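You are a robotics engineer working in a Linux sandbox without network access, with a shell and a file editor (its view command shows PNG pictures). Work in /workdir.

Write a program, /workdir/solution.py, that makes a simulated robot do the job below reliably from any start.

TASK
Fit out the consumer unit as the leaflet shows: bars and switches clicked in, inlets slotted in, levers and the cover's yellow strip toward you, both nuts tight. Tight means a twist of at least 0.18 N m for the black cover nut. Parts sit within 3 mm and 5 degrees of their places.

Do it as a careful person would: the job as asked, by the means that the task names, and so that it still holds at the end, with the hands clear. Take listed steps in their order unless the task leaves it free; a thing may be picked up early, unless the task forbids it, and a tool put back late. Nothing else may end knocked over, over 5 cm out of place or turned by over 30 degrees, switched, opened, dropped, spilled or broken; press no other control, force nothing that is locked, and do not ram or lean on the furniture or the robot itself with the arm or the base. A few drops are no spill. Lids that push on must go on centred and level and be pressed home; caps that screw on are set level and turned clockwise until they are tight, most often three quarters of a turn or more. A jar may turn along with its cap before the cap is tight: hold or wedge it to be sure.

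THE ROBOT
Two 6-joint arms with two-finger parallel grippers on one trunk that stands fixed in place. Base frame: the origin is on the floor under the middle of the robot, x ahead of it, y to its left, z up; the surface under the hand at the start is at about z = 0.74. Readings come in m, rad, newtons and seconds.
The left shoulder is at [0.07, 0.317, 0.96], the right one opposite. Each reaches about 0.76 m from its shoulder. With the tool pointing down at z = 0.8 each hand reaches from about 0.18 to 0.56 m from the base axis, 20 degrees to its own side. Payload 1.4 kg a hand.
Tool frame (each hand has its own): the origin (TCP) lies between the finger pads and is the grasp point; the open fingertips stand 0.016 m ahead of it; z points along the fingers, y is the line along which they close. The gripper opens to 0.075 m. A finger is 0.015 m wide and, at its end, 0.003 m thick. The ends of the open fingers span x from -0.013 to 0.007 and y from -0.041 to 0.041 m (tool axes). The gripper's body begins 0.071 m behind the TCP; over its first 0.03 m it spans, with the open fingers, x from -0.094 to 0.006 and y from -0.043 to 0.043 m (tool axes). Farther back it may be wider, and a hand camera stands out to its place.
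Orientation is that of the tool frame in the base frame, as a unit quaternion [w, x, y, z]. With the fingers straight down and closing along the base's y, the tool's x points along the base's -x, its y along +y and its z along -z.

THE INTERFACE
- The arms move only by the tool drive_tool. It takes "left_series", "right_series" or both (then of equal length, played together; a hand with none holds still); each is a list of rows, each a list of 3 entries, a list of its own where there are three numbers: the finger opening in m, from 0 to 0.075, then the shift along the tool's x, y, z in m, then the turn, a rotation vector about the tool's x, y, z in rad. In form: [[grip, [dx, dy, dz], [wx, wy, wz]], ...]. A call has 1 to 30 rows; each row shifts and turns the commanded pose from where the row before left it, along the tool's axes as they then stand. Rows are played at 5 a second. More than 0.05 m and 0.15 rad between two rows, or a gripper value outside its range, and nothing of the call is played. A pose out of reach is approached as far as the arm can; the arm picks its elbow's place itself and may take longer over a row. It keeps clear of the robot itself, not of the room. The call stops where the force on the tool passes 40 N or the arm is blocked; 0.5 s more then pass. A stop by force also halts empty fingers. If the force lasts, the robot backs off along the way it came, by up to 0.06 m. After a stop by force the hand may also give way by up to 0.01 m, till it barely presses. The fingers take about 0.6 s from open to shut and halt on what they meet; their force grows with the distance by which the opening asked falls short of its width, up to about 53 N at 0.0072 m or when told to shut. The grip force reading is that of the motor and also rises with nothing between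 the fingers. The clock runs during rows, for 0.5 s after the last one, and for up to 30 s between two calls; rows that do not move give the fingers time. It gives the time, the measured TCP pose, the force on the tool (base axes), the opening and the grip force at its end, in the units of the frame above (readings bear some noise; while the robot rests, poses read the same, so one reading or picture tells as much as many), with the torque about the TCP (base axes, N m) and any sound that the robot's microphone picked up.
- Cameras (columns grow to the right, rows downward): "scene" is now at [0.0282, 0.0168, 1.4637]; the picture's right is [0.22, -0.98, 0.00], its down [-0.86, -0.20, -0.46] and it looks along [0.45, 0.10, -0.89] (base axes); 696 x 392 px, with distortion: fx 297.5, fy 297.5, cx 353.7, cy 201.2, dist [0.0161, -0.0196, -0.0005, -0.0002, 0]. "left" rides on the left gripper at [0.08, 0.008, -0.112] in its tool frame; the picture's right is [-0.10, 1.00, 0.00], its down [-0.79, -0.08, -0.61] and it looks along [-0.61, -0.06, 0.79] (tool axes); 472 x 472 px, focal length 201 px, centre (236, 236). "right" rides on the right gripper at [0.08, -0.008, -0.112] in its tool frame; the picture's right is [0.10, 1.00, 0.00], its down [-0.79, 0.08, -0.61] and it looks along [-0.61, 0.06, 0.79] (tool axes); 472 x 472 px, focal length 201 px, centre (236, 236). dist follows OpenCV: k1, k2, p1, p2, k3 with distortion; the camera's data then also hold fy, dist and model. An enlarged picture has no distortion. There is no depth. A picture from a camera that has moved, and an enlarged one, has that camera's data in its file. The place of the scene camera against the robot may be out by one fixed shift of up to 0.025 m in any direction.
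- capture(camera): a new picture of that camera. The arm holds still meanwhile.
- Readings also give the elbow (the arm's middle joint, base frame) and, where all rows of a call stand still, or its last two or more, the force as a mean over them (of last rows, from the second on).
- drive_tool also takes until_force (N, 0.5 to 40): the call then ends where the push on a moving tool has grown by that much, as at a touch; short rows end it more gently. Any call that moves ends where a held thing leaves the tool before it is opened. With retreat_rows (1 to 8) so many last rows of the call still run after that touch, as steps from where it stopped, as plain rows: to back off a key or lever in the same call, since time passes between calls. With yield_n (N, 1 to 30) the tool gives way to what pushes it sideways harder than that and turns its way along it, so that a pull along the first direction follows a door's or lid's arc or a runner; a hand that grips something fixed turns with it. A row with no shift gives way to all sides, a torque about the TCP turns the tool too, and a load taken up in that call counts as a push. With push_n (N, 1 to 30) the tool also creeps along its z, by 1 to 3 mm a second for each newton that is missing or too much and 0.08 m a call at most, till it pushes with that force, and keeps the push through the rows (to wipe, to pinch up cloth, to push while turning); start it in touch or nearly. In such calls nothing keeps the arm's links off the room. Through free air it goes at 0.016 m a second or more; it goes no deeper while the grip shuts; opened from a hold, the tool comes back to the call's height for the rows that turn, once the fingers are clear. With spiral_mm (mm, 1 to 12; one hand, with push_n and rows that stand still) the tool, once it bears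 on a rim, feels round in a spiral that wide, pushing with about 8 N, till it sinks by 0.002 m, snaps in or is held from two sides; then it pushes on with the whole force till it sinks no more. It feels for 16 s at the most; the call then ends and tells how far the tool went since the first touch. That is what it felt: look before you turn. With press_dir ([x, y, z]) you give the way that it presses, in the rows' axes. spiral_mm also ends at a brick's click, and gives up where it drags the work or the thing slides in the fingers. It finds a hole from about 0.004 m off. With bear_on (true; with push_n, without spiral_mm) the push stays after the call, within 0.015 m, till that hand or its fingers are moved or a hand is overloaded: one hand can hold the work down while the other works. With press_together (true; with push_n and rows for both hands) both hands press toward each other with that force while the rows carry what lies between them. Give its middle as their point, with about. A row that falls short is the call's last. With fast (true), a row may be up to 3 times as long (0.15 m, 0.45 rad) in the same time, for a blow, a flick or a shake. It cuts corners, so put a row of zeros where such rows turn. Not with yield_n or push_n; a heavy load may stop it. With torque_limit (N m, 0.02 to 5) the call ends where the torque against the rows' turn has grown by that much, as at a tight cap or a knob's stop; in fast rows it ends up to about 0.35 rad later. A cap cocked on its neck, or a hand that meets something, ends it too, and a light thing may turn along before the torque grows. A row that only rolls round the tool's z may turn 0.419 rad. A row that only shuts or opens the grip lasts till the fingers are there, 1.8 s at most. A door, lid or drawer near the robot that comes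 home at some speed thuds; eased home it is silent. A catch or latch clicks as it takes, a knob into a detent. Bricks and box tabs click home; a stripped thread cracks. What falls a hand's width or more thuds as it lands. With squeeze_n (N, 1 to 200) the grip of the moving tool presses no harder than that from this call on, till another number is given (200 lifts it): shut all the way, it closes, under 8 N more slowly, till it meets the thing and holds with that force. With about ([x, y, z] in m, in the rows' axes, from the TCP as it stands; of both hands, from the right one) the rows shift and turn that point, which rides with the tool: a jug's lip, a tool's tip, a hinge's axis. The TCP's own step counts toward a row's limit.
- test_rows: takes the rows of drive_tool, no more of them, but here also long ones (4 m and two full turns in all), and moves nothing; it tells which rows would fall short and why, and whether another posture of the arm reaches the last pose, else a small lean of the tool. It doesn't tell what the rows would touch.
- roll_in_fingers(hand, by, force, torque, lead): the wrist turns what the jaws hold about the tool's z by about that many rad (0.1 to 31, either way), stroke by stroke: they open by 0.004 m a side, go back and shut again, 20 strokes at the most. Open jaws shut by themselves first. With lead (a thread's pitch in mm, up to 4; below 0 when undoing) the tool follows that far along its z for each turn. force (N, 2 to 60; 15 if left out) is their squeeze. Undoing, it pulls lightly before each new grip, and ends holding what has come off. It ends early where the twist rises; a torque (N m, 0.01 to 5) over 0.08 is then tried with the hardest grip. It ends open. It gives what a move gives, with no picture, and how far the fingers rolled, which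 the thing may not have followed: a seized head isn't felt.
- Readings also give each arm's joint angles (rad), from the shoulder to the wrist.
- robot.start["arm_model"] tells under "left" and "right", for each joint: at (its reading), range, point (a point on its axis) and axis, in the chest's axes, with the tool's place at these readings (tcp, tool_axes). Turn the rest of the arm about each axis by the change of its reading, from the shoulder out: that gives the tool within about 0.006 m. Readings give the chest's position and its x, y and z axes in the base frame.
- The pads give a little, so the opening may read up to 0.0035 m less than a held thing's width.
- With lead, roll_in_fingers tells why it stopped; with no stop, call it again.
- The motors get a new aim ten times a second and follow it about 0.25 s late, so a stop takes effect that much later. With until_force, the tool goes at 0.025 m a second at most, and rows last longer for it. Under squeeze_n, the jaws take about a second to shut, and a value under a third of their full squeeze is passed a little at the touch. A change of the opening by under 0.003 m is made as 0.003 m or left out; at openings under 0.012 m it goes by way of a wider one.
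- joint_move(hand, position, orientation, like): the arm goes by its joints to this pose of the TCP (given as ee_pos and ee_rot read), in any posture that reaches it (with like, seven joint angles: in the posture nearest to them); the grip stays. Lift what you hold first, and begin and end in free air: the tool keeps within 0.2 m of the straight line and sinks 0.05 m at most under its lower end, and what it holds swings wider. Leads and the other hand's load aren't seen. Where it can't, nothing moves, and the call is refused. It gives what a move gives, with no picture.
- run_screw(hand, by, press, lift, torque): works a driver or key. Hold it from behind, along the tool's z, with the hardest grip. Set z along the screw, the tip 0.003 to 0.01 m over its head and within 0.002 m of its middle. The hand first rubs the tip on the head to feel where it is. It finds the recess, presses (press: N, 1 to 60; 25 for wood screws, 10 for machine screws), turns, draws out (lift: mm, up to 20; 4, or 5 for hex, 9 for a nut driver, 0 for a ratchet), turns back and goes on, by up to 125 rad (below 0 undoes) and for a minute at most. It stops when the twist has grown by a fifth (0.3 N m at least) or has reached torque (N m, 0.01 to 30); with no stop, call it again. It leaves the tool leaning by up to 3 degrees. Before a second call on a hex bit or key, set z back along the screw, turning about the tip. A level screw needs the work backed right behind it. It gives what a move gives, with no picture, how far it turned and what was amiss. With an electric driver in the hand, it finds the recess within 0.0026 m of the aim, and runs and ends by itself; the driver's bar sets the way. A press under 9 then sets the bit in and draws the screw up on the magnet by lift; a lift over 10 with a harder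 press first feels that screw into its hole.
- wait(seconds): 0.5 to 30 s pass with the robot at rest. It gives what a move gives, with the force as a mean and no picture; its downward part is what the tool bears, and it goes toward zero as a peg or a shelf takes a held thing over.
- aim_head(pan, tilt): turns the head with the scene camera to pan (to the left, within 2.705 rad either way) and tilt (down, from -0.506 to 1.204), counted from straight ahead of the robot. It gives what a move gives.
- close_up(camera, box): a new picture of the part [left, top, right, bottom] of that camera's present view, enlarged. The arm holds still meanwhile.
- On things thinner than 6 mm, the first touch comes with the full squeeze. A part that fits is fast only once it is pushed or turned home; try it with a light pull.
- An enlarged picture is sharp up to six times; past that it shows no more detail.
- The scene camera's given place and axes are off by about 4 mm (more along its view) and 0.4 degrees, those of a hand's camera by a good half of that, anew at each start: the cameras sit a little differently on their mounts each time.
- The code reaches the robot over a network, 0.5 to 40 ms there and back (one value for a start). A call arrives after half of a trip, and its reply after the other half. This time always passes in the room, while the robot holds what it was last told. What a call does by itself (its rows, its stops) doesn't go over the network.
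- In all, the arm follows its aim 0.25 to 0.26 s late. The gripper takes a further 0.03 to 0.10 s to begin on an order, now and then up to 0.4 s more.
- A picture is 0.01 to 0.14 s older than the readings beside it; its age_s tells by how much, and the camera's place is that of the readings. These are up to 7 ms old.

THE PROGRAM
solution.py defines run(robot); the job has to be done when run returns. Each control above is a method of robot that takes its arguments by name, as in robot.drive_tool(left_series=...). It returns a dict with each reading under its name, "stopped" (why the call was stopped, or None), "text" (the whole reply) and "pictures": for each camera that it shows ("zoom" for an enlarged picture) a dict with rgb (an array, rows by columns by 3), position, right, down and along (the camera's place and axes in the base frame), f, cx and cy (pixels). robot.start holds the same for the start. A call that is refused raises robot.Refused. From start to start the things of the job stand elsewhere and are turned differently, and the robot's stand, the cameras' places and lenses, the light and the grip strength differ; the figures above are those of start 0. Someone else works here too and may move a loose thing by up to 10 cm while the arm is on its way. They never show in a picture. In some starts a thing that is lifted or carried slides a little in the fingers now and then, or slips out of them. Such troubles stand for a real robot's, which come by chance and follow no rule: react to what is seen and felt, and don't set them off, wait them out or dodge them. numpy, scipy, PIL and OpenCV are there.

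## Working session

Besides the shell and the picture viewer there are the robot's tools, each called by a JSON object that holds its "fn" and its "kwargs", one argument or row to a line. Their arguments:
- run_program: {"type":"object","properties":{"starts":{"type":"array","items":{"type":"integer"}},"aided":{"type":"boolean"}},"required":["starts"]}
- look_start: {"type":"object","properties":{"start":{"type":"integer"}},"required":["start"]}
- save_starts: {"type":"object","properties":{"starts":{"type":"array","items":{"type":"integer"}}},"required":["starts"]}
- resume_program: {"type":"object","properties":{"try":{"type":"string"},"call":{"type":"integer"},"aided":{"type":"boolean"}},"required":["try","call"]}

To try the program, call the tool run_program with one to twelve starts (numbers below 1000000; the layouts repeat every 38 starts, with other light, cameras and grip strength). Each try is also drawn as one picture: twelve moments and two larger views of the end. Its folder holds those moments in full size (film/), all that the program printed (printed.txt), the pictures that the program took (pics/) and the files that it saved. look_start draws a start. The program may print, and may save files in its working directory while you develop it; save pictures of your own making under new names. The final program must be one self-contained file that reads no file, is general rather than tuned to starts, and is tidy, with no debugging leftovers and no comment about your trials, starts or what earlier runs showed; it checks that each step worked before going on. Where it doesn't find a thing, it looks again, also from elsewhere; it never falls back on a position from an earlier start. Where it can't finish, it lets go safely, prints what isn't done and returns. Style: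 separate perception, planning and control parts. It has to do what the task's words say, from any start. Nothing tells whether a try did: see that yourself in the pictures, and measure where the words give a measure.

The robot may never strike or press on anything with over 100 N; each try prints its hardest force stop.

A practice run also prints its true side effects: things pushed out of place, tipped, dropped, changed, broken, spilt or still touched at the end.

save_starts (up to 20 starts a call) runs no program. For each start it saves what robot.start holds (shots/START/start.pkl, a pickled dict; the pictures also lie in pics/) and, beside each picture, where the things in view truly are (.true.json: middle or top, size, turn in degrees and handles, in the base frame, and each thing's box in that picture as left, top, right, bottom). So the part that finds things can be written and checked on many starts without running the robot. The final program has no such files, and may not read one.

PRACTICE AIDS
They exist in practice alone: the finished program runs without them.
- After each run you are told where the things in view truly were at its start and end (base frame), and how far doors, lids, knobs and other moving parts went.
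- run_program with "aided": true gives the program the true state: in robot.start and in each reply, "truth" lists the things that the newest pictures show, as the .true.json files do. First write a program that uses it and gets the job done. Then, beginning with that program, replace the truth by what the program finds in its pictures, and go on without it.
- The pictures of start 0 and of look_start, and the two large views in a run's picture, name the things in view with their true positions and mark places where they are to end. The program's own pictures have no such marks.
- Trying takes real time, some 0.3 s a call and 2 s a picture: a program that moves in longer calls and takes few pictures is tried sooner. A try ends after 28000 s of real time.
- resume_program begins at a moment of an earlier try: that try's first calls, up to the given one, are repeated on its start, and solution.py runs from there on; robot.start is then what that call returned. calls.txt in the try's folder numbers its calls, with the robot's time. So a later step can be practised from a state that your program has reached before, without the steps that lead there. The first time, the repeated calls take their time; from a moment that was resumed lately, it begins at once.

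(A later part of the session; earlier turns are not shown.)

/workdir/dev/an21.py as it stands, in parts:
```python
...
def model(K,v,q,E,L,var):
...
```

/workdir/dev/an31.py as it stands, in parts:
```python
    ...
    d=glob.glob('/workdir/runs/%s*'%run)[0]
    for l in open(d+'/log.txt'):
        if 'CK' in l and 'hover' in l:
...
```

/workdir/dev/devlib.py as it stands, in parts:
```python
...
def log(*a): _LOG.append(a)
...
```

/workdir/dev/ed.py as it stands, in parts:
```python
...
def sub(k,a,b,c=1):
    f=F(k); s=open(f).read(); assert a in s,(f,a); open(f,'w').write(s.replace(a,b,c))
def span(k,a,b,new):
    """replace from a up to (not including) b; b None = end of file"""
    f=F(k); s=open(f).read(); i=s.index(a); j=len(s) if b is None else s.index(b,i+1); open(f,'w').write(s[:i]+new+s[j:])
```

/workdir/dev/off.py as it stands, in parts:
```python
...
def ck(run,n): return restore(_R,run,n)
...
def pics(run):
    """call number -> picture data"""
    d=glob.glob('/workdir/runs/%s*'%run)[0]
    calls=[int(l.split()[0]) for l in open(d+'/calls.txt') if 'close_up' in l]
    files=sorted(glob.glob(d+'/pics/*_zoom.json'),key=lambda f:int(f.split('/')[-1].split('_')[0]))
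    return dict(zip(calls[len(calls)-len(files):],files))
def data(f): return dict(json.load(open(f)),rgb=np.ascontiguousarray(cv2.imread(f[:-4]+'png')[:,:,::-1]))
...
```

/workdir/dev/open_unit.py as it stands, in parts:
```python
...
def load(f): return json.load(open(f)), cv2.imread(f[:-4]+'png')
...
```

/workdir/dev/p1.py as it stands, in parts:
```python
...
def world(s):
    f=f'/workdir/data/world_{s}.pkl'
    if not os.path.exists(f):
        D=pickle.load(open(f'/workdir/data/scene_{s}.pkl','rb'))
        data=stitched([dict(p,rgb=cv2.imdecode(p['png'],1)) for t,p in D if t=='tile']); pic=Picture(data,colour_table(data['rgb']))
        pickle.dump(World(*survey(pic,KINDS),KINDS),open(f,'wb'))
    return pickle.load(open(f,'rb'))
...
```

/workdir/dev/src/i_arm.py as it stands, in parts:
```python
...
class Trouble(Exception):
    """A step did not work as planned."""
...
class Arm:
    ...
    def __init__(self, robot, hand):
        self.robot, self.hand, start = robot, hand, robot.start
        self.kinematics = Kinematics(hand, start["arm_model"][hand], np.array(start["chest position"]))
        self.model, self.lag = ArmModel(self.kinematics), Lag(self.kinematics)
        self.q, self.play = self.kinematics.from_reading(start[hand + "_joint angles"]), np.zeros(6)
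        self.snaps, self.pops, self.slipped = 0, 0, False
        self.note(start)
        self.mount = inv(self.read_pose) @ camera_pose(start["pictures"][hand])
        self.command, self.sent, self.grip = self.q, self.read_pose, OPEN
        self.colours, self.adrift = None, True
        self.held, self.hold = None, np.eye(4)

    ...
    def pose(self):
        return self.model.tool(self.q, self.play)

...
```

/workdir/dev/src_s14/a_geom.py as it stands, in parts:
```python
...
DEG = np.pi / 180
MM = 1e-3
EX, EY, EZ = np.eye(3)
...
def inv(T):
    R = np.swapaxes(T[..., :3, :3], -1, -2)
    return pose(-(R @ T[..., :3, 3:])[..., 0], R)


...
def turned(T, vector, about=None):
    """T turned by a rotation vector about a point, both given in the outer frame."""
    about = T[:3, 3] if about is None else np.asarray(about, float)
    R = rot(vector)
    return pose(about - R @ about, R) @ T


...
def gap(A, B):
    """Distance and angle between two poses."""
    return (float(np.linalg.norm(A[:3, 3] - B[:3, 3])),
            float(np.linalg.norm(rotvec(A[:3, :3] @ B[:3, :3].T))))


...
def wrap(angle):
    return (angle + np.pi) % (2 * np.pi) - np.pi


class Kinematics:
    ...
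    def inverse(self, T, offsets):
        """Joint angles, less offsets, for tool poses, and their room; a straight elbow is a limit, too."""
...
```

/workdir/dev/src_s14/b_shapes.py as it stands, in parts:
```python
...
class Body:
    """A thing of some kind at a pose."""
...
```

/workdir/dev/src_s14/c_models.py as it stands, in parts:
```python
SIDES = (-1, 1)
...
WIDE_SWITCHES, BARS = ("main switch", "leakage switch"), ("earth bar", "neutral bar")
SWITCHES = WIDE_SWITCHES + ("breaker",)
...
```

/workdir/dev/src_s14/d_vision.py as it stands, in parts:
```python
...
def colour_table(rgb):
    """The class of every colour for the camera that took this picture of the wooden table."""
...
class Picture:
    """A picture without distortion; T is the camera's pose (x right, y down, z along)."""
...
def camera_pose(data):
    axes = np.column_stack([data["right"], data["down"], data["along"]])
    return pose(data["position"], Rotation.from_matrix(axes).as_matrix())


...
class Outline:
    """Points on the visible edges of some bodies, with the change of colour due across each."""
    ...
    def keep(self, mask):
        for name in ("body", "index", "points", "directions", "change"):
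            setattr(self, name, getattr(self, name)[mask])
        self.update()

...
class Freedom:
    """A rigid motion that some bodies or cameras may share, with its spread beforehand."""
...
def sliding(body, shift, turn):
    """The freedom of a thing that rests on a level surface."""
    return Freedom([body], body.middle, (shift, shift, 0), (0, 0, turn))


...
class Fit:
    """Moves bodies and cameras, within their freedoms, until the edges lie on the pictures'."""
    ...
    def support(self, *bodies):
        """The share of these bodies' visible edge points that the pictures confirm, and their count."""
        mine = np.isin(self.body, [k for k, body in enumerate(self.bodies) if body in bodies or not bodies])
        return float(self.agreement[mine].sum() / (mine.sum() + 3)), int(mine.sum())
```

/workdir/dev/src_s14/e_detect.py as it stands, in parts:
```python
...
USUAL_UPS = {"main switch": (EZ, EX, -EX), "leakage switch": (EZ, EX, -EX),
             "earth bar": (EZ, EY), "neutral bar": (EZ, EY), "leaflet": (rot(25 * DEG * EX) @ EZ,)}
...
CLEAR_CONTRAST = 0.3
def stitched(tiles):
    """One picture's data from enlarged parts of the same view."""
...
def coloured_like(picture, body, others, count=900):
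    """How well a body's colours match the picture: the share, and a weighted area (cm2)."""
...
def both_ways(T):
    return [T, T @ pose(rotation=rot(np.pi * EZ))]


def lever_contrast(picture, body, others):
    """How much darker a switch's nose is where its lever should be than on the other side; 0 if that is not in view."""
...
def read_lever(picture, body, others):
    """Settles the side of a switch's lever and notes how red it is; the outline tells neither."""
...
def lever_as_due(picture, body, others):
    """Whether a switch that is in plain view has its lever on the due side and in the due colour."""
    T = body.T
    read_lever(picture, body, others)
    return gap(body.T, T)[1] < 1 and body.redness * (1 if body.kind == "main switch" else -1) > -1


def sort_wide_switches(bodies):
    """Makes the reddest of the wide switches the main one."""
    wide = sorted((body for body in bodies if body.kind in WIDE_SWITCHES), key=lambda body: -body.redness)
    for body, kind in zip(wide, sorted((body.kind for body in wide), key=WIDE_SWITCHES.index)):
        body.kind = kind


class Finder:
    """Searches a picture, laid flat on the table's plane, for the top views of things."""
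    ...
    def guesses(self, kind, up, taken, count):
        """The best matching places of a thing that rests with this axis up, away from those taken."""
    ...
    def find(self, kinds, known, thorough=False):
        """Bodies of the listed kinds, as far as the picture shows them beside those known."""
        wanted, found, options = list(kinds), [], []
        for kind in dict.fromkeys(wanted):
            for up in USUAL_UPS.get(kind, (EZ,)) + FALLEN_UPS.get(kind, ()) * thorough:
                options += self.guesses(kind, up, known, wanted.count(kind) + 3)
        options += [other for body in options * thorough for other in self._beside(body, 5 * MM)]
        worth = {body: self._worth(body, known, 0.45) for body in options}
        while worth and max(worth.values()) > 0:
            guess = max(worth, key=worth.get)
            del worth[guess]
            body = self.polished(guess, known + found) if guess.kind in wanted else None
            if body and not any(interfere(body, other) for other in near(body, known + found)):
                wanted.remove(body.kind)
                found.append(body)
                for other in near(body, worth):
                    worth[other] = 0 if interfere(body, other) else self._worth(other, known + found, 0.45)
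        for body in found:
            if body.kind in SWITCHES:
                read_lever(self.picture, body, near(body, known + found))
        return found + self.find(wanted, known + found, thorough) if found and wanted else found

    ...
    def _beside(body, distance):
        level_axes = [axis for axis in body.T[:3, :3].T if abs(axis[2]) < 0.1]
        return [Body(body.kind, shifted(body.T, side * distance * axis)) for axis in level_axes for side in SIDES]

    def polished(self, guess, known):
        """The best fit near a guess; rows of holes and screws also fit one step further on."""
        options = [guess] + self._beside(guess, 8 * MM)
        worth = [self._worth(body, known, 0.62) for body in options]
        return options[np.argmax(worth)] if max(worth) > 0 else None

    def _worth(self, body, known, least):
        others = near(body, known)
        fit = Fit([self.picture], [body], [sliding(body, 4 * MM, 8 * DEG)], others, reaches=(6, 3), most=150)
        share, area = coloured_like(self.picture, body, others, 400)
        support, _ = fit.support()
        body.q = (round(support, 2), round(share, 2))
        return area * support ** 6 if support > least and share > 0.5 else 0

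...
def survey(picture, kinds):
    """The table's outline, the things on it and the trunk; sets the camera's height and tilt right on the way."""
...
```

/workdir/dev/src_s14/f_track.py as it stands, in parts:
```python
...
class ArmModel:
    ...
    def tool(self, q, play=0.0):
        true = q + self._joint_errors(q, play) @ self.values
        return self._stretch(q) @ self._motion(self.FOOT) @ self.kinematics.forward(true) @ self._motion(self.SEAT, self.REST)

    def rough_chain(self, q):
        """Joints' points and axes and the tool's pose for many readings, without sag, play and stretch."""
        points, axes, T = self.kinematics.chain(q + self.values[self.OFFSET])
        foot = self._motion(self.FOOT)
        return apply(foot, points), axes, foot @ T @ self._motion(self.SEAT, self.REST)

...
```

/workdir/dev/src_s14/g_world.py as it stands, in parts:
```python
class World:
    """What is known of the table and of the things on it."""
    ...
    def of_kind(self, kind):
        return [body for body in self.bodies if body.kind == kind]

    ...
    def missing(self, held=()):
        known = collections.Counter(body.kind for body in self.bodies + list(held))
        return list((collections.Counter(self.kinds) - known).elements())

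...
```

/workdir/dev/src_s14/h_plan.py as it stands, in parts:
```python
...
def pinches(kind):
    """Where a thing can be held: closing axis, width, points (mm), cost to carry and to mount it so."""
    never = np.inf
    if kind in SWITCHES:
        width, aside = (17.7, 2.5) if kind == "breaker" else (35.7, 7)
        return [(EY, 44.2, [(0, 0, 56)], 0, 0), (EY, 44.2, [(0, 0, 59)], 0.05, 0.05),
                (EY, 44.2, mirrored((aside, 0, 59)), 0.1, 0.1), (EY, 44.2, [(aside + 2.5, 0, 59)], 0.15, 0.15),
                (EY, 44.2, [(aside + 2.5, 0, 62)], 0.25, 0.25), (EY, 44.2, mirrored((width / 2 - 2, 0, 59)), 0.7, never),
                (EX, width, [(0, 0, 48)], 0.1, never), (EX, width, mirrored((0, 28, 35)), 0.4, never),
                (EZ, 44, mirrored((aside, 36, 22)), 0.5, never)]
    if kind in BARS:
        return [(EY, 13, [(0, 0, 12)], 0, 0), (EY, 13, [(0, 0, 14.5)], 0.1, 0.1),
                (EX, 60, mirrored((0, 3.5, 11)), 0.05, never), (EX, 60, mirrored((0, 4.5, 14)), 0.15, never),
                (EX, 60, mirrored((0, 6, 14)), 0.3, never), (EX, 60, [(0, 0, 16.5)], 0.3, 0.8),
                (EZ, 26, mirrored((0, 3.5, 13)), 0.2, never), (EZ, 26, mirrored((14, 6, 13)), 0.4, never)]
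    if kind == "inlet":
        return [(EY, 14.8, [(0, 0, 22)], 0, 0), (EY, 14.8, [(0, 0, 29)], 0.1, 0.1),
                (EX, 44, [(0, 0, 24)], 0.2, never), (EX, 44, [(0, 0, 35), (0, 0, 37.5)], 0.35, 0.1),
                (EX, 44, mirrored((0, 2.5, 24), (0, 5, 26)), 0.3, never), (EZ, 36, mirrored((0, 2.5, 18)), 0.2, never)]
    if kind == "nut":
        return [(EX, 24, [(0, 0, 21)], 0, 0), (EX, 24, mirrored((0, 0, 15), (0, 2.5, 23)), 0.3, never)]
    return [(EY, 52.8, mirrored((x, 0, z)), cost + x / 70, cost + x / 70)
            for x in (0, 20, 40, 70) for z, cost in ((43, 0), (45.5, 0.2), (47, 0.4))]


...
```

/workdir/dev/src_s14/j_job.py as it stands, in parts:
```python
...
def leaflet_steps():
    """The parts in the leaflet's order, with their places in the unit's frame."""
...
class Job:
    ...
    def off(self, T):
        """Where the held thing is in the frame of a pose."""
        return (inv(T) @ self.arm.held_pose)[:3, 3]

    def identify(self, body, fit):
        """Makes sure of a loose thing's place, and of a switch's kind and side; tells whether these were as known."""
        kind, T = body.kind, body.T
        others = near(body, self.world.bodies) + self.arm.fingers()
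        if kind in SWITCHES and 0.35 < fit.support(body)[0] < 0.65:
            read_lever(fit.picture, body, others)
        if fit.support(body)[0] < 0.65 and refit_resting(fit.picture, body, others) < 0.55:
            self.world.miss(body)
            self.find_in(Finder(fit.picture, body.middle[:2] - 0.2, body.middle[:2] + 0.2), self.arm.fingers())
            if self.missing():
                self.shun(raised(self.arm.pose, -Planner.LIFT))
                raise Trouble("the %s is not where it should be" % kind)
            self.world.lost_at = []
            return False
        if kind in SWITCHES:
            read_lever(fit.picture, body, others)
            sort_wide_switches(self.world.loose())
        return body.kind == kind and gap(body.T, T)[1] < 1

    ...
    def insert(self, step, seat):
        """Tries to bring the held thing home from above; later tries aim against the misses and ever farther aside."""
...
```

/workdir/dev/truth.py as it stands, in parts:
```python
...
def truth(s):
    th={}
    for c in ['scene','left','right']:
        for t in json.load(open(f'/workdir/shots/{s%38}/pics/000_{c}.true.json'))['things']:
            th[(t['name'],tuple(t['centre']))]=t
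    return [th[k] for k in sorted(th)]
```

```bash
cd /workdir/dev; cat > an32.py <<'E'
exec(open('/workdir/dev/off.py').read())
def first_scene(run):
    d=glob.glob('/workdir/runs/%s*'%run)[0]
    n=lambda f:int(f.split('/')[-1].split('_')[0])
    fs=sorted(glob.glob(d+'/pics/*_zoom.json'),key=n)[:12]
    D=stitched([data(f) for f in fs]); return Picture(D,colour_table(D['rgb']))
if __name__=='__main__':
  for run in sys.argv[1:]:
    p=first_scene(run)
    t,bodies,trunk=survey(p,[s.kind for s in leaflet_steps()])
    for b in bodies[:3]:
        print(b.kind,b.middle/MM,np.arctan2(b.T[1,0],b.T[0,0])/DEG,[(np.round(coloured_like(p,Body(b.kind,T),[],3000),2).tolist(),Fit([p],[Body(b.kind,T)],[sliding(b,1e-9,1e-9)],[],(3,)).support()) for T in (b.T,turned(b.T,np.pi*EZ))])
    print(keep(p,Outline(p,bodies)))
E
python3 an32.py 056_start133; sed -n '/^def cover_shape/,/^def pocket/p;/^def unit_shape/,/^def finger/p' src/c_models.py; cat src/g_world.py
```

```text
leaflet [ 802.1 -158.0  878.6] -85.96403329003412 [([0.91, 667.61], (0.833873327822674, 398)), ([0.78, 288.63], (0.43973460256630487, 873))]
unit [ 502.1 -114.2  774.7] -89.96109759397912 [([0.9, 356.0], (0.7997118224636501, 440)), ([0.88, 341.7], (0.5047036131938484, 454))]
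cover [ 524.4 -461.9  763.0] 168.01845669243278 [([0.81, 287.68], (0.6839466787301256, 526)), ([0.98, 515.73], (0.8974001091644405, 473))]
#1
def cover_shape():
    """The cover with its window and the collar round it; the yellow strip lies toward -y."""
    plate, collar = (COVER_TOP - 2.5, COVER_TOP), (COVER_TOP, 46)
    solids = [box(111, (-60, -38), (COVER_TOP, COVER_TOP + 0.2), YELLOW), box(155, (-95, -92), (0, plate[0]), WHITE)]
    for s in SIDES:
        solids += [box(155, (23.5 * s, 95 * s), plate, WHITE), box((111 * s, 155 * s), 23.5, plate, WHITE),
                   box((112 * s, 155 * s), (92, 95), (0, plate[0]), WHITE), box((152 * s, 155 * s), 92, (0, plate[0]), WHITE),
                   box(113.9, (23.5 * s, 26.4 * s), collar, WHITE), box((111 * s, 113.9 * s), 23.5, collar, WHITE),
                   cylinder(POST_X * s, 0, 3.3, (COVER_TOP, COVER_TOP + 0.05), BLACK, sharp=False, sides=8)]
    return Shape(solids, 2.5 * MM)


def pocket(x, y, half_x, half_y, cheek, top, wall, lead):
def unit_shape():
    solids = [box(155, 95, (0, FLOOR), GREY), box(155, (-95, -92.1), (FLOOR, RIM), GREY),
              box(121, 17.5, (FLOOR, 10.5), STEEL, sharp=False)]
    for s in SIDES:
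        stop = [rect((x * s, 118 * s), 22, z) for x, z in ((109.5, FLOOR), (109.5, 25), (112.5, 29.2))]
        solids += [box((152.1 * s, 155 * s), 92.1, (FLOOR, RIM), GREY), Solid(stop, SLATE),
                   box((112 * s, 155 * s), (92.1, 95), (FLOOR, RIM), GREY),
                   box((155 * s, 177 * s), 11.9, (0, FLOOR), GREY),
                   cylinder(POST_X * s, 0, 7, (FLOOR, POST_TOP), GREY),
                   cylinder(POST_X * s, 0, 2.5, (POST_TOP, STUD_TOP), STEEL, sharp=False, sides=8)]
    for x in BAR_X:
        solids += pocket(x, BAR_Y, 30.3, 6.8, 24.4, 9, 2.7, 2.3)
    for x in INLET_X:
        solids += pocket(x, INLET_Y, 22.3, 2.3, 18.3, 27.2, 3.1, 1.8)
    return Shape(solids, 2.5 * MM)


def finger_shape(side):


class World:
    """What is known of the table and of the things on it."""

    def __init__(self, outline, bodies, trunk, kinds):
        self.bodies, self.trunk, self.kinds = bodies, trunk, kinds
        self.lost_at = []  # where the missing things were last known to be
        self.gaps = []  # where things have ever seemed to be gone
        hull = ConvexHull(outline)
        self.table_edges = hull.equations

    def of_kind(self, kind):
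        return [body for body in self.bodies if body.kind == kind]

    @property
    def unit(self):
        return self.of_kind("unit")[0]

    def loose(self, kind=None):
        return [body for body in self.bodies if not body.fixed and kind in (None, body.kind)]

    def others(self, body):
        return [other for other in self.bodies + [self.trunk] if other is not body]

    def part_for(self, step):
        """The part that sits in a step's place, or None."""
        seated = (body for body in self.of_kind(step.kind) if body.fixed)
        return next((body for body in seated if gap(body.T, self.unit.T @ step.place)[0] < 9 * MM), None)

    def missing(self, held=()):
        known = collections.Counter(body.kind for body in self.bodies + list(held))
        return list((collections.Counter(self.kinds) - known).elements())

    def lose(self, body):
        self.bodies = [other for other in self.bodies if other is not body]
        self.lost_at.append(body.middle)

    def miss(self, body):
        """Counts a thing as lost that is not seen in its place."""
        self.gaps.append(body.middle)
        self.lose(body)

    def missed_in_vain(self, body):
        """Whether a thing has seemed to be gone from its place, and yet has been found there again."""
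        return any(np.linalg.norm(place - body.middle) < 5 * MM for place in self.gaps)

    def notice_gaps(self, picture, occluders):
        """Counts the loose things as lost in whose place the picture shows bare table; but only once for each place."""
        for body in self.loose():
            corners = apply(body.T, body.shape.corners)
            clear = picture.holds(picture.project(corners)).mean() > 0.5 and unit(picture.T[:3, 3] - body.middle)[2] > 0.45
            if clear and not self.missed_in_vain(body):
                pixels, _ = picture.grid(corners, 200)
                scenery = Scenery(picture, [body] + near(body, self.bodies, 0.1) + occluders)
                solid, _, shade = scenery.cast(pixels)
                top = (scenery.body[solid] == 0) & (shade[:, 0] > 0.95 * scenery.colour[solid, 0]) & ~scenery.metal[solid]
                wood = (picture.classes_at(pixels[top]) == WOODEN).sum() / (top.sum() + 8)
                if wood > 0.25: say("  wood", body.kind, wood, picture.f)
                if wood > 0.62:
                    self.miss(body)

    def review(self, picture):
        """Counts the loose things as lost whose edges the picture does not show."""
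        for body in self.loose():
            twin = Body(body.kind, body.T)
            support, count = Fit([picture], [twin], [sliding(twin, 2 * MM, 2 * DEG)], self.others(body), (4, 3)).support()
            if support < 0.5 and count > 25:
                say("  review", body.kind, support, count)
                self.lose(body)

    def spots_in_view(self, picture, spots):
        pixels = picture.project(spots)
        return picture.holds(pixels, 0.08 * picture.size) & (Scenery(picture, self.others(None)).cast(pixels)[0] < 0)

    def hiding_places(self, scene):
        """Spots all over the table, weighted by how likely a thing lies there that the scene picture missed."""
        x, y = np.mgrid[0.14:0.8:0.02, -0.7:0.71:0.02].reshape(2, -1)
        spots = np.column_stack([x, y, np.full_like(x, TABLE_Z + 0.01)])
        free = slack(spots[:, None] + np.outer((0, 0.02), EZ), 0.0, self.bodies).min(1) > 0.008
        free &= Scenery(scene, self.of_kind("leaflet") + [self.unit]).cast(scene.project(spots + 0.02 * EZ))[0] < 0
        spots = spots[free & (self.inside_table(spots + np.outer(x < 0.25, 0.05 * EX)) > 0.01)]
        in_view, bare = self.spots_in_view(scene, spots), scene.classes_at(scene.project(spots)) == WOODEN
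        weights = np.where(in_view, 0.1, 1) + 15 * (in_view & ~bare & (self.inside_table(spots) > 0.005))
        for place in self.lost_at:
            weights += 5 * np.exp(-(np.linalg.norm((spots - place)[:, :2], axis=1) / 0.1) ** 2)
        return spots, weights

    def inside_table(self, points):
        """How far points lie inside the table's edge."""
        return -(points[:, :2] @ self.table_edges[:, :2].T + self.table_edges[:, 2]).max(1)

    def way_out(self, body):
        """The shift that brings a thing out from under the trunk."""
        points = apply(inv(self.trunk.T) @ body.T, body.shape.points) + (-6 * MM, 0, 0)
        front, side, _ = self.trunk.shape.high
        return (front - points[np.abs(points[:, 1]) < side + 0.012, 0]).max(initial=0) * np.array([1, 0, 0.1])

    def has_room(self, body, T):
        """Whether a thing could rest at T, on the table and clear of all others."""
        points = apply(T, body.shape.points[:300])
        overhang = 0.03 if body.kind == "cover" else -0.01
        return self.inside_table(points).min() > -overhang and not self.way_out(Body(body.kind, T)).any() and all(
            other.shape.distance(apply(inv(other.T), points), 0.01).min() > 8 * MM for other in self.others(body))
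```

```bash
cd /workdir/dev; cat > an33.py <<'E'
exec(open('/workdir/dev/off.py').read())
for d in sorted(glob.glob('/workdir/runs/04[2-9]*')+glob.glob('/workdir/runs/050*')):
    if not os.path.exists(d+'/log.txt'): continue
    run=d.split('/')[-1]; L=open(d+'/log.txt').read().split('\n'); P=pics(run); out=[]
    try:
      incover=False
      for k,l in enumerate(L):
        if ') call ' in l: incover='cover (part 17)' in l and l.split()[6]=='cover'
        if not incover: continue
        if ') call ' in l:
            n=int(l.split()[5]); job=ck(run,n)[0]; hand='left' if ' left ' in l else 'right'; arm=job.arms[hand]; body=job.world.of_kind('cover')[0]
            m=next(m for m in P if m>n and json.load(open(P[m]))['position'][2]<1.3); D=data(P[m])
            q=arm.kinematics.inverse(camera_pose(D)@inv(arm.mount),0)[0]
            T=arm.model.rough_chain(q)[2]@arm.mount; p=Picture(D,arm.colours,T); arm.q=q; arm.opening=0.075
            fingers=[Body("finger " + name, T@inv(arm.mount) @ pose(side * 0.035 * EY)) for name, side in zip("-+", SIDES)]
            a,b=[coloured_like(p,Body('cover',T),fingers,5000)[1] for T in both_ways(body.T)]; out.append('pick %.0f'%(a-b))
        elif 'CK' in l and 'hover' in l:
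            n=int(l.split()[2]); job=ck(run,n)[0]; arm=job.arm; tool=arm.model.rough_chain(arm.q)[2]
            p=Picture(data(P[n]),arm.colours,tool@arm.mount)
            fingers=[Body("finger " + name, tool @ pose(side * arm.opening/2 * EY)) for name, side in zip("-+", SIDES)]
            a,b=[coloured_like(p,Body('cover',T),fingers,5000)[1] for T in both_ways(tool@arm.hold)]; out.append('held %.0f'%(a-b))
    except Exception as e: out.append(repr(e))
    print(run,*out)
E
python3 an33.py
```

```text
042_start54 pick 161 held 80
042_start55 pick 236 held 156
042_start58
042_start59
042_start61 pick 171 held 78
042_start63 pick 238 held 152
042_start82 pick 250 held 151
042_start89 pick 221 held 142
043_start58 pick 187 held 153
043_start59 pick 178 held 111
043_start64 pick 197 held 108
043_start65 pick 203 held 104
043_start66 pick 181 held 74
043_start67 pick 221 held 156
043_start68 pick 227 held 150
043_start69 pick 169 held 148
044_start70 pick 185 held 164
044_start71 pick 199 pick 166 held 149
044_start72 pick 144 held 76
044_start73 pick 227 pick 188 held 111
044_start75 pick 173 held 74
044_start77 pick 239 held 164
044_start79 pick 187 held 77
044_start80 pick 182 pick 179 held 146
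045_start110 pick 162 held 79
045_start81 pick 246 held 156
045_start85 pick 163 pick 184 held 161
045_start86 pick 203 held 157
045_start87 pick 237 held 150
045_start90 pick 215 held 147
045_start92 pick 142 held 80
045_start93 pick 208 held 162
048_start102 pick 211 held 104
048_start105
049_start102 pick 197 held 106
049_start105 pick 195 held 161
049_start110 pick 159 held 78
049_start81 pick 237 held 149
049_start86 pick 206 held 156
049_start90 pick 215 held 148
050_start107 pick 152 held 151
050_start108 pick 244 held 149
050_start109 pick 219 pick 175 held 152
050_start111 pick 208 pick 165 held 96
050_start119 pick 204 held 149
050_start124 pick 224 held 153
050_start143 pick 197 held 151
050_start148 pick 151 held 77
```

```bash
cd /workdir/dev; grep -n "SWITCHES =" src/*.py; grep -n "read_lever\|lever_as_due" src/*.py; cat truth.py; cat sc2.py | head -40
```

```text
src/c_models.py:108:SWITCHES = WIDE_SWITCHES + ("breaker",)
src/e_detect.py:110:def read_lever(picture, body, others):
src/e_detect.py:120:def lever_as_due(picture, body, others):
src/e_detect.py:123:    read_lever(picture, body, others)
src/e_detect.py:251:                read_lever(self.picture, body, near(body, known + found))
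src/j_job.py:176:            read_lever(fit.picture, body, others)
src/j_job.py:186:            read_lever(fit.picture, body, others)
src/j_job.py:292:        if body.kind in SWITCHES and not lever_as_due(picture, Body(body.kind, arm.held_pose), arm.fingers()):
import json
def truth(s):
    th={}
    for c in ['scene','left','right']:
        for t in json.load(open(f'/workdir/shots/{s%38}/pics/000_{c}.true.json'))['things']:
            th[(t['name'],tuple(t['centre']))]=t
    return [th[k] for k in sorted(th)]
__name__='x'
exec(open('/workdir/dev/sc1.py').read())
from scipy.optimize import minimize
J=np.array([K[h].chain(q)[0]*[1,1 if h=='left' else -1,1] for h,q,_,_ in D])
def seg(c,a,b):
    t=np.clip(((c-a)*(b-a)).sum(-1)/((b-a)**2).sum(-1),0,1); return np.linalg.norm(c-a-t[...,None]*(b-a),axis=-1)
def parts(p,C,J):
    fx,top,hy,bot,rb,ru,cam=p*1e-3
    r=GRIPPER[:,3]+cam*(np.arange(len(GRIPPER))<5)
    b=np.maximum(np.array([-1,-hy,bot])-C,C-[fx,hy,top]); plate=np.linalg.norm(np.maximum(b,0),axis=-1)+np.minimum(b.max(-1),0)
    base=seg(C,root*[1,1,0]+[0,0,.85],root)-rb; up=seg(C,J[:,None,1],J[:,None,2])-ru
    return np.array([(x-r).min(1) for x in (plate,base,up)])
def loss(p):
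    d=parts(p,C,J).min(0)*1e3; return np.log1p(np.log1p(np.exp(np.clip(d*(2*Y-1)/2,-30,30)))).sum()
r=minimize(loss,[160,850,410,800,35,35,0],method='Powell',options=dict(maxfev=500)); print(r.x,r.fun)
P=parts(r.x,C,J)*1e3; d=P.min(0)
print('blocked with room',np.sort(d[Y==1])[-12:],P.argmin(0)[Y==1][np.argsort(d[Y==1])[-12:]]); print('free without',np.sort(d[Y==0])[:12],P.argmin(0)[Y==0][np.argsort(d[Y==0])[:12]])
print((Q[Y==1][np.argsort(d[Y==1])[-6:]]*100).round())
for q in ([-0.272,-0.206,1.33,-0.307,0.336,-0.286],[-.274,-.349,1.256,-.087,.34,-.29],[-0.266,0.278,1.399,-0.859,0.334,-0.285]):
    j,_,T=K['left'].chain(np.array(q)); c=gripper_points(T,.075); print(parts(r.x,c[None],j[None]).ravel()*1e3,c[0]*1e3,T[:3,3]*1e3,j[3]*1e3)
```

```bash
cd /workdir/dev; cat > _e.py <<'E'
from ed import *
sub('c','''SWITCHES = WIDE_SWITCHES + ("breaker",)
''','''SWITCHES = WIDE_SWITCHES + ("breaker",)
SIDED = SWITCHES + ("cover",)  # these would also fit the wrong way round
''')
span('e','def read_lever','def sort_wide','''def read_side(picture, body, others):
    """Settles the side of a lever or of the cover's strip, and notes how red a lever is; the outline tells neither."""
    kinds = WIDE_SWITCHES if body.kind in WIDE_SWITCHES else [body.kind]
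    contrast, margin = (0, 20) if body.kind == "cover" else (lever_contrast(picture, body, others), 0.03)
    poses = both_ways(body.T)
    match = np.array([[coloured_like(picture, Body(kind, T), others, 5000)[1] for T in poses] for kind in kinds])
    reverse = contrast < 0 if abs(contrast) > CLEAR_CONTRAST else match[:, 1].max() > match[:, 0].max() + margin
    body.T = poses[int(reverse)]
    body.redness += match[0].max() - match[-1].max()


def side_as_due(picture, body, others):
    """Whether a thing that is in plain view has its lever or strip on the due side and in the due colour."""
    T = body.T
    read_side(picture, body, others)
    return gap(body.T, T)[1] < 1 and body.redness * (1 if body.kind == "main switch" else -1) > -1


''')
sub('e','''            if body.kind in SWITCHES:
                read_lever(''','''            if body.kind in SIDED:
                read_side(''')
span('e','    def polished','    def _worth','''    def polished(self, guess, known):
        """The best fit near a guess; rows of holes and screws also fit one step further on, and boxes either way round."""
        options = [guess] + self._beside(guess, 8 * MM)
        if guess.kind in ("unit", "cover"):
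            options = [Body(guess.kind, T) for body in options for T in both_ways(body.T)]
        worth = [self._worth(body, known, 0.62) for body in options]
        return options[np.argmax(worth)] if max(worth) > 0 else None

''')
sub('j','''        if kind in SWITCHES and 0.35 < fit.support(body)[0] < 0.65:
            read_lever(''','''        if kind in SIDED and 0.35 < fit.support(body)[0] < 0.65:
            read_side(''')
sub('j','''        if kind in SWITCHES:
            read_lever(''','''        if kind in SIDED:
            read_side(''')
sub('j',"Makes sure of a loose thing's place, and of a switch's kind and side;","Makes sure of a loose thing's place, kind and side;")
sub('j','''        if body.kind in SWITCHES and not lever_as_due(picture, Body(body.kind, arm.held_pose), arm.fingers()):
            raise Trouble("the held switch's lever has the wrong side or colour")''','''        if body.kind in SIDED and not side_as_due(picture, Body(body.kind, arm.held_pose), arm.fingers()):
            raise Trouble("the held %s has the wrong side or colour" % body.kind)''')
E
python3 _e.py; grep -n "class Body" -A 14 src/b_shapes.py
cat > an34.py <<'E'
__name__='x'
exec(open('/workdir/dev/an32.py').read())
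sys.path.insert(0,'/workdir/dev'); from truth import truth
NAMES={'cable inlet':'inlet','white front cover':'cover','red main switch':'main switch','blue earth leakage switch':'leakage switch','narrow circuit breaker':'breaker','green earth bar':'earth bar','blue neutral bar':'neutral bar','black cover nut':'nut'}
seen={}
for d in sorted(glob.glob('/workdir/runs/0[345]*')):
    run=d.split('/')[-1]
    if os.path.exists(d+'/calls.txt') and int(run[:3])>=38 and int(run[:3]) not in (51,52,53,54): seen[int(run.split('start')[1])]=run
_fl=Finder.find_large; INFO=[]
def fl(self,kind,known):
    options = []
    for guess in self.guesses(kind, USUAL_UPS.get(kind, (EZ,))[0], known, 3):
        for body in (guess, Body(kind, turned(guess.T, np.pi * EZ))):
            view = copy.copy(self.picture)
            freedoms = [sliding(body, 0.01, 3 * DEG), Freedom([view], body.middle, (0, 0, 0.015), 0, view.T[:3, :3])]
            options.append((Fit([view], [body], freedoms, known, (14, 7, 3), 120).support()[0], body))
    s=sorted((o[0] for o in options),reverse=True); INFO.append('%s %.2f/%.2f'%(kind[0],s[0],s[1]))
    support, body = max(options, key=lambda option: option[0], default=(0, None))
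    return [body] if support > 0.3 else []
Finder.find_large=fl
for S,run in sorted(seen.items())[int(sys.argv[1])::2]:
    try: p=first_scene(run)
    except Exception as e: print(run,'skip'); continue
    if p.T[2,3]<1.3: print(run,'skip'); continue
    INFO.clear(); kinds=[s.kind for s in leaflet_steps()]
    t,bodies,trunk=survey(p,kinds); W=World(t,bodies,trunk,kinds)
    tr=truth(S); cov=next(t for t in tr if 'cover' in t['name'] and 'nut' not in t['name'])
    c=W.of_kind('cover')[0]; yaw=lambda b:np.arctan2(b.T[1,0],b.T[0,0])/DEG
    tk=[k for k in cov if 'turn' in k or 'yaw' in k][0]
    print(run,*INFO,'cover err %.0f'%(wrap((yaw(c)-cov[tk])*DEG)/DEG),'unit %.0f leaflet %.0f'%(yaw(W.unit),yaw(bodies[0])),[getattr(b,'q',None) and float(b.q[0]) for b in bodies[:3]],W.missing(),flush=True)
E
(python3 an34.py 0 > /tmp/s0.txt 2>&1 &  python3 an34.py 1 > /tmp/s1.txt 2>&1; wait); sort /tmp/s0.txt /tmp/s1.txt
```

```text
98:class Body:
99-    """A thing of some kind at a pose."""
100-
101-    def __init__(self, kind, T):
102-        self.kind, self.T = kind, T
103-        self.fixed = kind in ("unit", "leaflet", "trunk")
104-        self.redness = 0.0  # of a wide switch: how much more red than blue was seen on it
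105-
106-    @property
107-    def shape(self):
108-        return SHAPES[self.kind]
109-
110-    @property
111-    def middle(self):
112-        return apply(self.T, self.shape.middle)
Still running in the background as job /tmp/bash_jobs.1000/0c886f0de44e (pid 17705).
```

```bash
sort /tmp/s0.txt /tmp/s1.txt | sed 's/start//; s/cover err/ce/; s/leaflet/lf/'
```

```text
039_22 l 0.73/0.33 u 0.74/0.53 c 0.88/0.70 ce -0 unit -88 lf -91 [0.71, 0.77, 0.92] []
039_31 l 0.85/0.37 u 0.81/0.51 c 0.92/0.70 ce -1 unit -81 lf -71 [0.83, 0.82, 0.93] []
039_33 l 0.91/0.46 u 0.78/0.49 c 0.89/0.68 ce -0 unit -83 lf -89 [0.9, 0.8, 0.92] []
039_34 l 0.81/0.36 u 0.79/0.51 c 0.89/0.73 ce -0 unit -80 lf -81 [0.8, 0.79, 0.9] ['leakage switch']
039_35 l 0.83/0.31 u 0.73/0.50 c 0.85/0.72 ce 0 unit -84 lf -84 [0.82, 0.75, 0.86] []
039_36 l 0.71/0.30 u 0.74/0.53 c 0.87/0.68 ce 1 unit -98 lf -96 [0.71, 0.77, 0.88] ['inlet']
040_60 l 0.72/0.55 u 0.77/0.52 c 0.93/0.75 ce 1 unit -88 lf -91 [0.71, 0.78, 0.94] []
040_62 l 0.79/0.45 u 0.77/0.49 c 0.94/0.70 ce -0 unit -97 lf -97 [0.78, 0.76, 0.95] []
040_74 l 0.70/0.27 u 0.72/0.50 c 0.85/0.67 ce -0 unit -99 lf -97 [0.7, 0.75, 0.88] []
040_91 l 0.83/0.32 u 0.74/0.51 c 0.85/0.69 ce -0 unit -90 lf -89 [0.83, 0.77, 0.87] ['breaker']
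041_43 l 0.82/0.34 u 0.76/0.49 c 0.85/0.66 ce -1 unit -90 lf -87 [0.81, 0.8, 0.9] []
041_44 l 0.69/0.56 u 0.79/0.50 c 0.90/0.69 ce -0 unit -88 lf -92 [0.68, 0.83, 0.91] []
041_47 l 0.80/0.34 u 0.79/0.56 c 0.75/0.72 ce 1 unit -80 lf -79 [0.8, 0.79, 0.9] []
041_48 l 0.84/0.36 u 0.78/0.52 c 0.94/0.74 ce -1 unit -97 lf -110 [0.84, 0.78, 0.95] []
041_49 l 0.78/0.28 u 0.78/0.53 c 0.87/0.73 ce 0 unit -103 lf -94 [0.77, 0.8, 0.89] []
041_51 l 0.74/0.32 u 0.76/0.49 c 0.70/0.58 ce 0 unit -91 lf -90 [0.72, 0.77, 0.9] []
041_52 l 0.79/0.36 u 0.75/0.50 c 0.88/0.67 ce -0 unit -98 lf -90 [0.79, 0.77, 0.9] ['breaker']
042_54 l 0.78/0.25 u 0.78/0.49 c 0.86/0.70 ce -0 unit -88 lf -73 [0.85, 0.79, 0.87] []
042_55 l 0.78/0.40 u 0.78/0.51 c 0.94/0.72 ce 0 unit -103 lf -111 [0.77, 0.77, 0.94] []
042_61 l 0.81/0.47 u 0.74/0.50 c 0.87/0.72 ce -0 unit -90 lf -76 [0.82, 0.75, 0.88] []
042_63 l 0.78/0.32 u 0.77/0.52 c 0.89/0.69 ce 0 unit -93 lf -89 [0.77, 0.79, 0.9] []
042_82 l 0.63/0.46 u 0.69/0.50 c 0.83/0.63 ce -0 unit -88 lf -92 [0.65, 0.78, 0.89] []
042_89 l 0.71/0.33 u 0.75/0.49 c 0.71/0.57 ce -1 unit -92 lf -91 [0.71, 0.79, 0.89] []
043_58 l 0.88/0.32 u 0.76/0.47 c 0.85/0.65 ce -1 unit -92 lf -91 [0.86, 0.79, 0.91] []
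043_59 l 0.81/0.34 u 0.76/0.52 c 0.90/0.71 ce -0 unit -95 lf -90 [0.81, 0.77, 0.91] []
043_64 l 0.84/0.32 u 0.75/0.52 c 0.86/0.68 ce 0 unit -91 lf -94 [0.85, 0.78, 0.87] []
043_65 l 0.72/0.42 u 0.71/0.48 c 0.86/0.72 ce 0 unit -82 lf -80 [0.71, 0.76, 0.88] ['neutral bar', 'nut']
043_66 l 0.67/0.29 u 0.77/0.50 c 0.85/0.66 ce 0 unit -90 lf -81 [0.71, 0.78, 0.87] []
043_67 l 0.83/0.33 u 0.79/0.52 c 0.85/0.67 ce -1 unit -101 lf -95 [0.83, 0.81, 0.87] []
043_68 l 0.85/0.36 u 0.81/0.52 c 0.90/0.69 ce -1 unit -95 lf -97 [0.84, 0.81, 0.91] []
043_69 l 0.80/0.41 u 0.82/0.52 c 0.92/0.71 ce -1 unit -81 lf -71 [0.76, 0.83, 0.94] []
044_70 l 0.80/0.32 u 0.77/0.52 c 0.87/0.72 ce 0 unit -103 lf -103 [0.79, 0.78, 0.89] []
044_71 l 0.89/0.33 u 0.81/0.50 c 0.91/0.70 ce -0 unit -83 lf -89 [0.89, 0.82, 0.92] []
044_72 l 0.74/0.31 u 0.77/0.52 c 0.89/0.70 ce -0 unit -80 lf -81 [0.74, 0.78, 0.94] ['leakage switch']
044_73 l 0.82/0.34 u 0.76/0.51 c 0.86/0.72 ce -0 unit -84 lf -84 [0.82, 0.77, 0.87] []
044_75 l 0.92/0.48 u 0.82/0.50 c 0.88/0.60 ce -0 unit -85 lf -94 [0.91, 0.81, 0.92] []
044_77 l 0.79/0.32 u 0.75/0.51 c 0.86/0.64 ce -0 unit -94 lf -100 [0.79, 0.8, 0.92] []
044_79 l 0.83/0.33 u 0.76/0.51 c 0.87/0.65 ce 0 unit -84 lf -89 [0.82, 0.78, 0.89] []
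044_80 l 0.86/0.30 u 0.77/0.52 c 0.88/0.71 ce 0 unit -85 lf -84 [0.86, 0.79, 0.9] []
045_85 l 0.83/0.30 u 0.80/0.50 c 0.77/0.59 ce 0 unit -80 lf -80 [0.81, 0.81, 0.88] []
045_87 l 0.74/0.30 u 0.77/0.52 c 0.84/0.72 ce 0 unit -103 lf -94 [0.74, 0.78, 0.85] []
045_93 l 0.82/0.40 u 0.75/0.50 c 0.74/0.53 ce 1 unit -103 lf -110 [0.83, 0.76, 0.82] []
046_95 l 0.78/0.45 u 0.81/0.52 c 0.88/0.66 ce -0 unit -90 lf -86 [0.78, 0.81, 0.89] ['inlet', 'inlet']
046_97 l 0.77/0.32 u 0.72/0.54 c 0.87/0.70 ce -1 unit -95 lf -91 [0.77, 0.73, 0.91] []
046_99 l 0.82/0.56 u 0.77/0.53 c 0.89/0.73 ce 0 unit -90 lf -75 [0.82, 0.78, 0.9] []
047_101 l 0.77/0.34 u 0.77/0.54 c 0.85/0.69 ce 0 unit -93 lf -89 [0.76, 0.79, 0.87] []
047_103 l 0.70/0.43 u 0.71/0.51 c 0.87/0.72 ce 1 unit -82 lf -80 [0.7, 0.76, 0.89] ['neutral bar', 'nut']
049_105 l 0.81/0.33 u 0.77/0.52 c 0.87/0.67 ce -0 unit -100 lf -95 [0.81, 0.79, 0.88] []
050_107 l 0.80/0.43 u 0.81/0.52 c 0.88/0.64 ce -0 unit -80 lf -70 [0.83, 0.83, 0.93] []
050_109 l 0.91/0.44 u 0.76/0.50 c 0.91/0.70 ce 0 unit -83 lf -89 [0.9, 0.8, 0.93] []
050_111 l 0.77/0.32 u 0.76/0.52 c 0.86/0.74 ce 0 unit -84 lf -84 [0.76, 0.77, 0.88] []
050_119 l 0.81/0.35 u 0.77/0.51 c 0.85/0.68 ce -0 unit -89 lf -86 [0.81, 0.76, 0.87] []
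055_113 l 0.90/0.38 u 0.83/0.50 c 0.93/0.72 ce -1 unit -86 lf -95 [0.89, 0.83, 0.93] []
055_115 l 0.80/0.34 u 0.75/0.50 c 0.86/0.65 ce -0 unit -94 lf -100 [0.8, 0.78, 0.89] []
055_117 l 0.84/0.35 u 0.76/0.51 c 0.87/0.68 ce 0 unit -84 lf -89 [0.84, 0.79, 0.89] []
055_122 l 0.76/0.35 u 0.77/0.50 c 0.86/0.63 ce 0 unit -104 lf -113 [0.76, 0.8, 0.88] []
```

```bash
sleep 240; cat /tmp/bash_jobs.1000/0c886f0de44e/rc; wc -l /tmp/s0.txt /tmp/s1.txt; tail -5 /tmp/s0.txt | cut -c1-200;  tail -8 /tmp/s1.txt | cut -c1-200; free -m; ps aux | grep an34 | head
```

```text
  18 /tmp/s0.txt
  38 /tmp/s1.txt
  56 total
043_start69 l 0.80/0.41 u 0.82/0.52 c 0.92/0.71 cover err -1 unit -81 leaflet -71 [0.76, 0.83, 0.94] []
044_start71 l 0.89/0.33 u 0.81/0.50 c 0.91/0.70 cover err -0 unit -83 leaflet -89 [0.89, 0.82, 0.92] []
044_start73 l 0.82/0.34 u 0.76/0.51 c 0.86/0.72 cover err -0 unit -84 leaflet -84 [0.82, 0.77, 0.87] []
044_start75 l 0.92/0.48 u 0.82/0.50 c 0.88/0.60 cover err -0 unit -85 leaflet -94 [0.91, 0.81, 0.92] []
044_start79 l 0.83/0.33 u 0.76/0.51 c 0.87/0.65 cover err 0 unit -84 leaflet -89 [0.82, 0.78, 0.89] []
050_start107 l 0.80/0.43 u 0.81/0.52 c 0.88/0.64 cover err -0 unit -80 leaflet -70 [0.83, 0.83, 0.93] []
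050_start109 l 0.91/0.44 u 0.76/0.50 c 0.91/0.70 cover err 0 unit -83 leaflet -89 [0.9, 0.8, 0.93] []
050_start111 l 0.77/0.32 u 0.76/0.52 c 0.86/0.74 cover err 0 unit -84 leaflet -84 [0.76, 0.77, 0.88] []
055_start113 l 0.90/0.38 u 0.83/0.50 c 0.93/0.72 cover err -1 unit -86 leaflet -95 [0.89, 0.83, 0.93] []
055_start115 l 0.80/0.34 u 0.75/0.50 c 0.86/0.65 cover err -0 unit -94 leaflet -100 [0.8, 0.78, 0.89] []
055_start117 l 0.84/0.35 u 0.76/0.51 c 0.87/0.68 cover err 0 unit -84 leaflet -89 [0.84, 0.79, 0.89] []
050_start119 l 0.81/0.35 u 0.77/0.51 c 0.85/0.68 cover err -0 unit -89 leaflet -86 [0.81, 0.76, 0.87] []
055_start122 l 0.76/0.35 u 0.77/0.50 c 0.86/0.63 cover err 0 unit -104 leaflet -113 [0.76, 0.8, 0.88] []
               total        used        free      shared  buff/cache   available
Mem:            3984        3895          89          13          66          89
Swap:              0           0           0
agent    17871  0.3  0.0   4320   356 ?        S    16:24   0:00 grep an34cat: /tmp/bash_jobs.1000/0c886f0de44e/rc: No such file or directory
```

```bash
kill -- -$(cat /tmp/bash_jobs.1000/0c886f0de44e/pid) 2>/dev/null; sleep 3; free -m; ps aux | grep an34 | grep -v grep; cd /workdir/dev; grep -n "functools" src/*.py
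```

```text
               total        used        free      shared  buff/cache   available
Mem:            3984         350        3624          13         244        3633
Swap:              0           0           0
src/a_geom.py:9:import functools
src/d_vision.py:42:    @functools.cached_property
src/d_vision.py:46:    @functools.cached_property
src/e_detect.py:162:    @functools.cache
src/e_detect.py:172:    @functools.cache
src/h_plan.py:75:grasps_of = functools.cache(Grasps)
```

```bash
cd /workdir/dev; sed -n 134,170p src/e_detect.py; grep -n "_marks" src/*.py
```

```text
class Finder:
    """Searches a picture, laid flat on the table's plane, for the top views of things."""
    CELL = 1.25 * MM
    DIRECTIONS = 8

    def __init__(self, picture, low=(0.05, -0.9), high=(1.25, 0.9)):
        self.picture, self.low = picture, np.array(low)
        x, y = np.mgrid[low[0]:high[0]:self.CELL, low[1]:high[1]:self.CELL]
        pixels = picture.project(np.dstack([x, y, np.full_like(x, TABLE_Z)])).astype(np.float32)
        self.seen = picture.holds(pixels)
        self.classes = cv2.remap(picture.classes, pixels, None, cv2.INTER_NEAREST, borderValue=DARK)
        self.table = self._table_outline()
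        self.on_table = cv2.fillConvexPoly(np.zeros_like(self.classes), self.table, 1)
        flat = cv2.GaussianBlur(np.log(sample(picture.image, pixels) + 12) @ CONTRAST.T.astype(np.float32), (0, 0), 0.6)
        dx, dy = (cv2.Sobel(flat, -1, *order, scale=0.25) for order in ((0, 1), (1, 0)))
        twice, strength = (dx + 1j * dy) ** 2 @ np.ones(3, np.complex64), (dx * dx + dy * dy).sum(2)
        self.direction = self._direction(np.angle(twice) / 2)
        self.edge = (strength > 0.06 ** 2) & (cv2.dilate(self.classes, np.ones((3, 3))) != WOODEN)

    def _direction(self, angle):
        return np.round(angle / np.pi * self.DIRECTIONS).astype(int) % self.DIRECTIONS

    def _table_outline(self):
        wood = cv2.morphologyEx((self.classes == WOODEN).astype(np.uint8), cv2.MORPH_OPEN, np.ones((7, 7)))
        pieces = cv2.findContours(wood, cv2.RETR_EXTERNAL, cv2.CHAIN_APPROX_SIMPLE)[0]
        return cv2.convexHull(max(pieces, key=cv2.contourArea, default=np.zeros((1, 1, 2), np.int32)))

    @functools.cache
    def _marks(self, stride):
        """For each cell, bits for its colour class and for the directions of the edges near it."""
        marks = np.left_shift(1 << self.DIRECTIONS, self.classes.astype(np.uint16))
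        disc = cv2.getStructuringElement(cv2.MORPH_ELLIPSE, (stride + 1 | 1,) * 2)
        for d in range(self.DIRECTIONS):
            marks |= cv2.dilate((self.edge & (self.direction == d)).astype(np.uint8), disc) << d
        return (marks * self.on_table).ravel()

src/e_detect.py:163:    def _marks(self, stride):
src/e_detect.py:201:        marks = self._marks(stride)
src/i_arm.py:226:        sure_marks = len(seen) > 1 or seen[0].fixed or world.missed_in_vain(seen[0])  # a lone thing may have been moved
src/i_arm.py:227:        for attempt in range(3 if sure_marks else 1):
src/i_arm.py:240:            fit.picture, fit.good, fit.bad = picture, share > 0.5, share <= 0.5 and count > 150 and sure_marks
```

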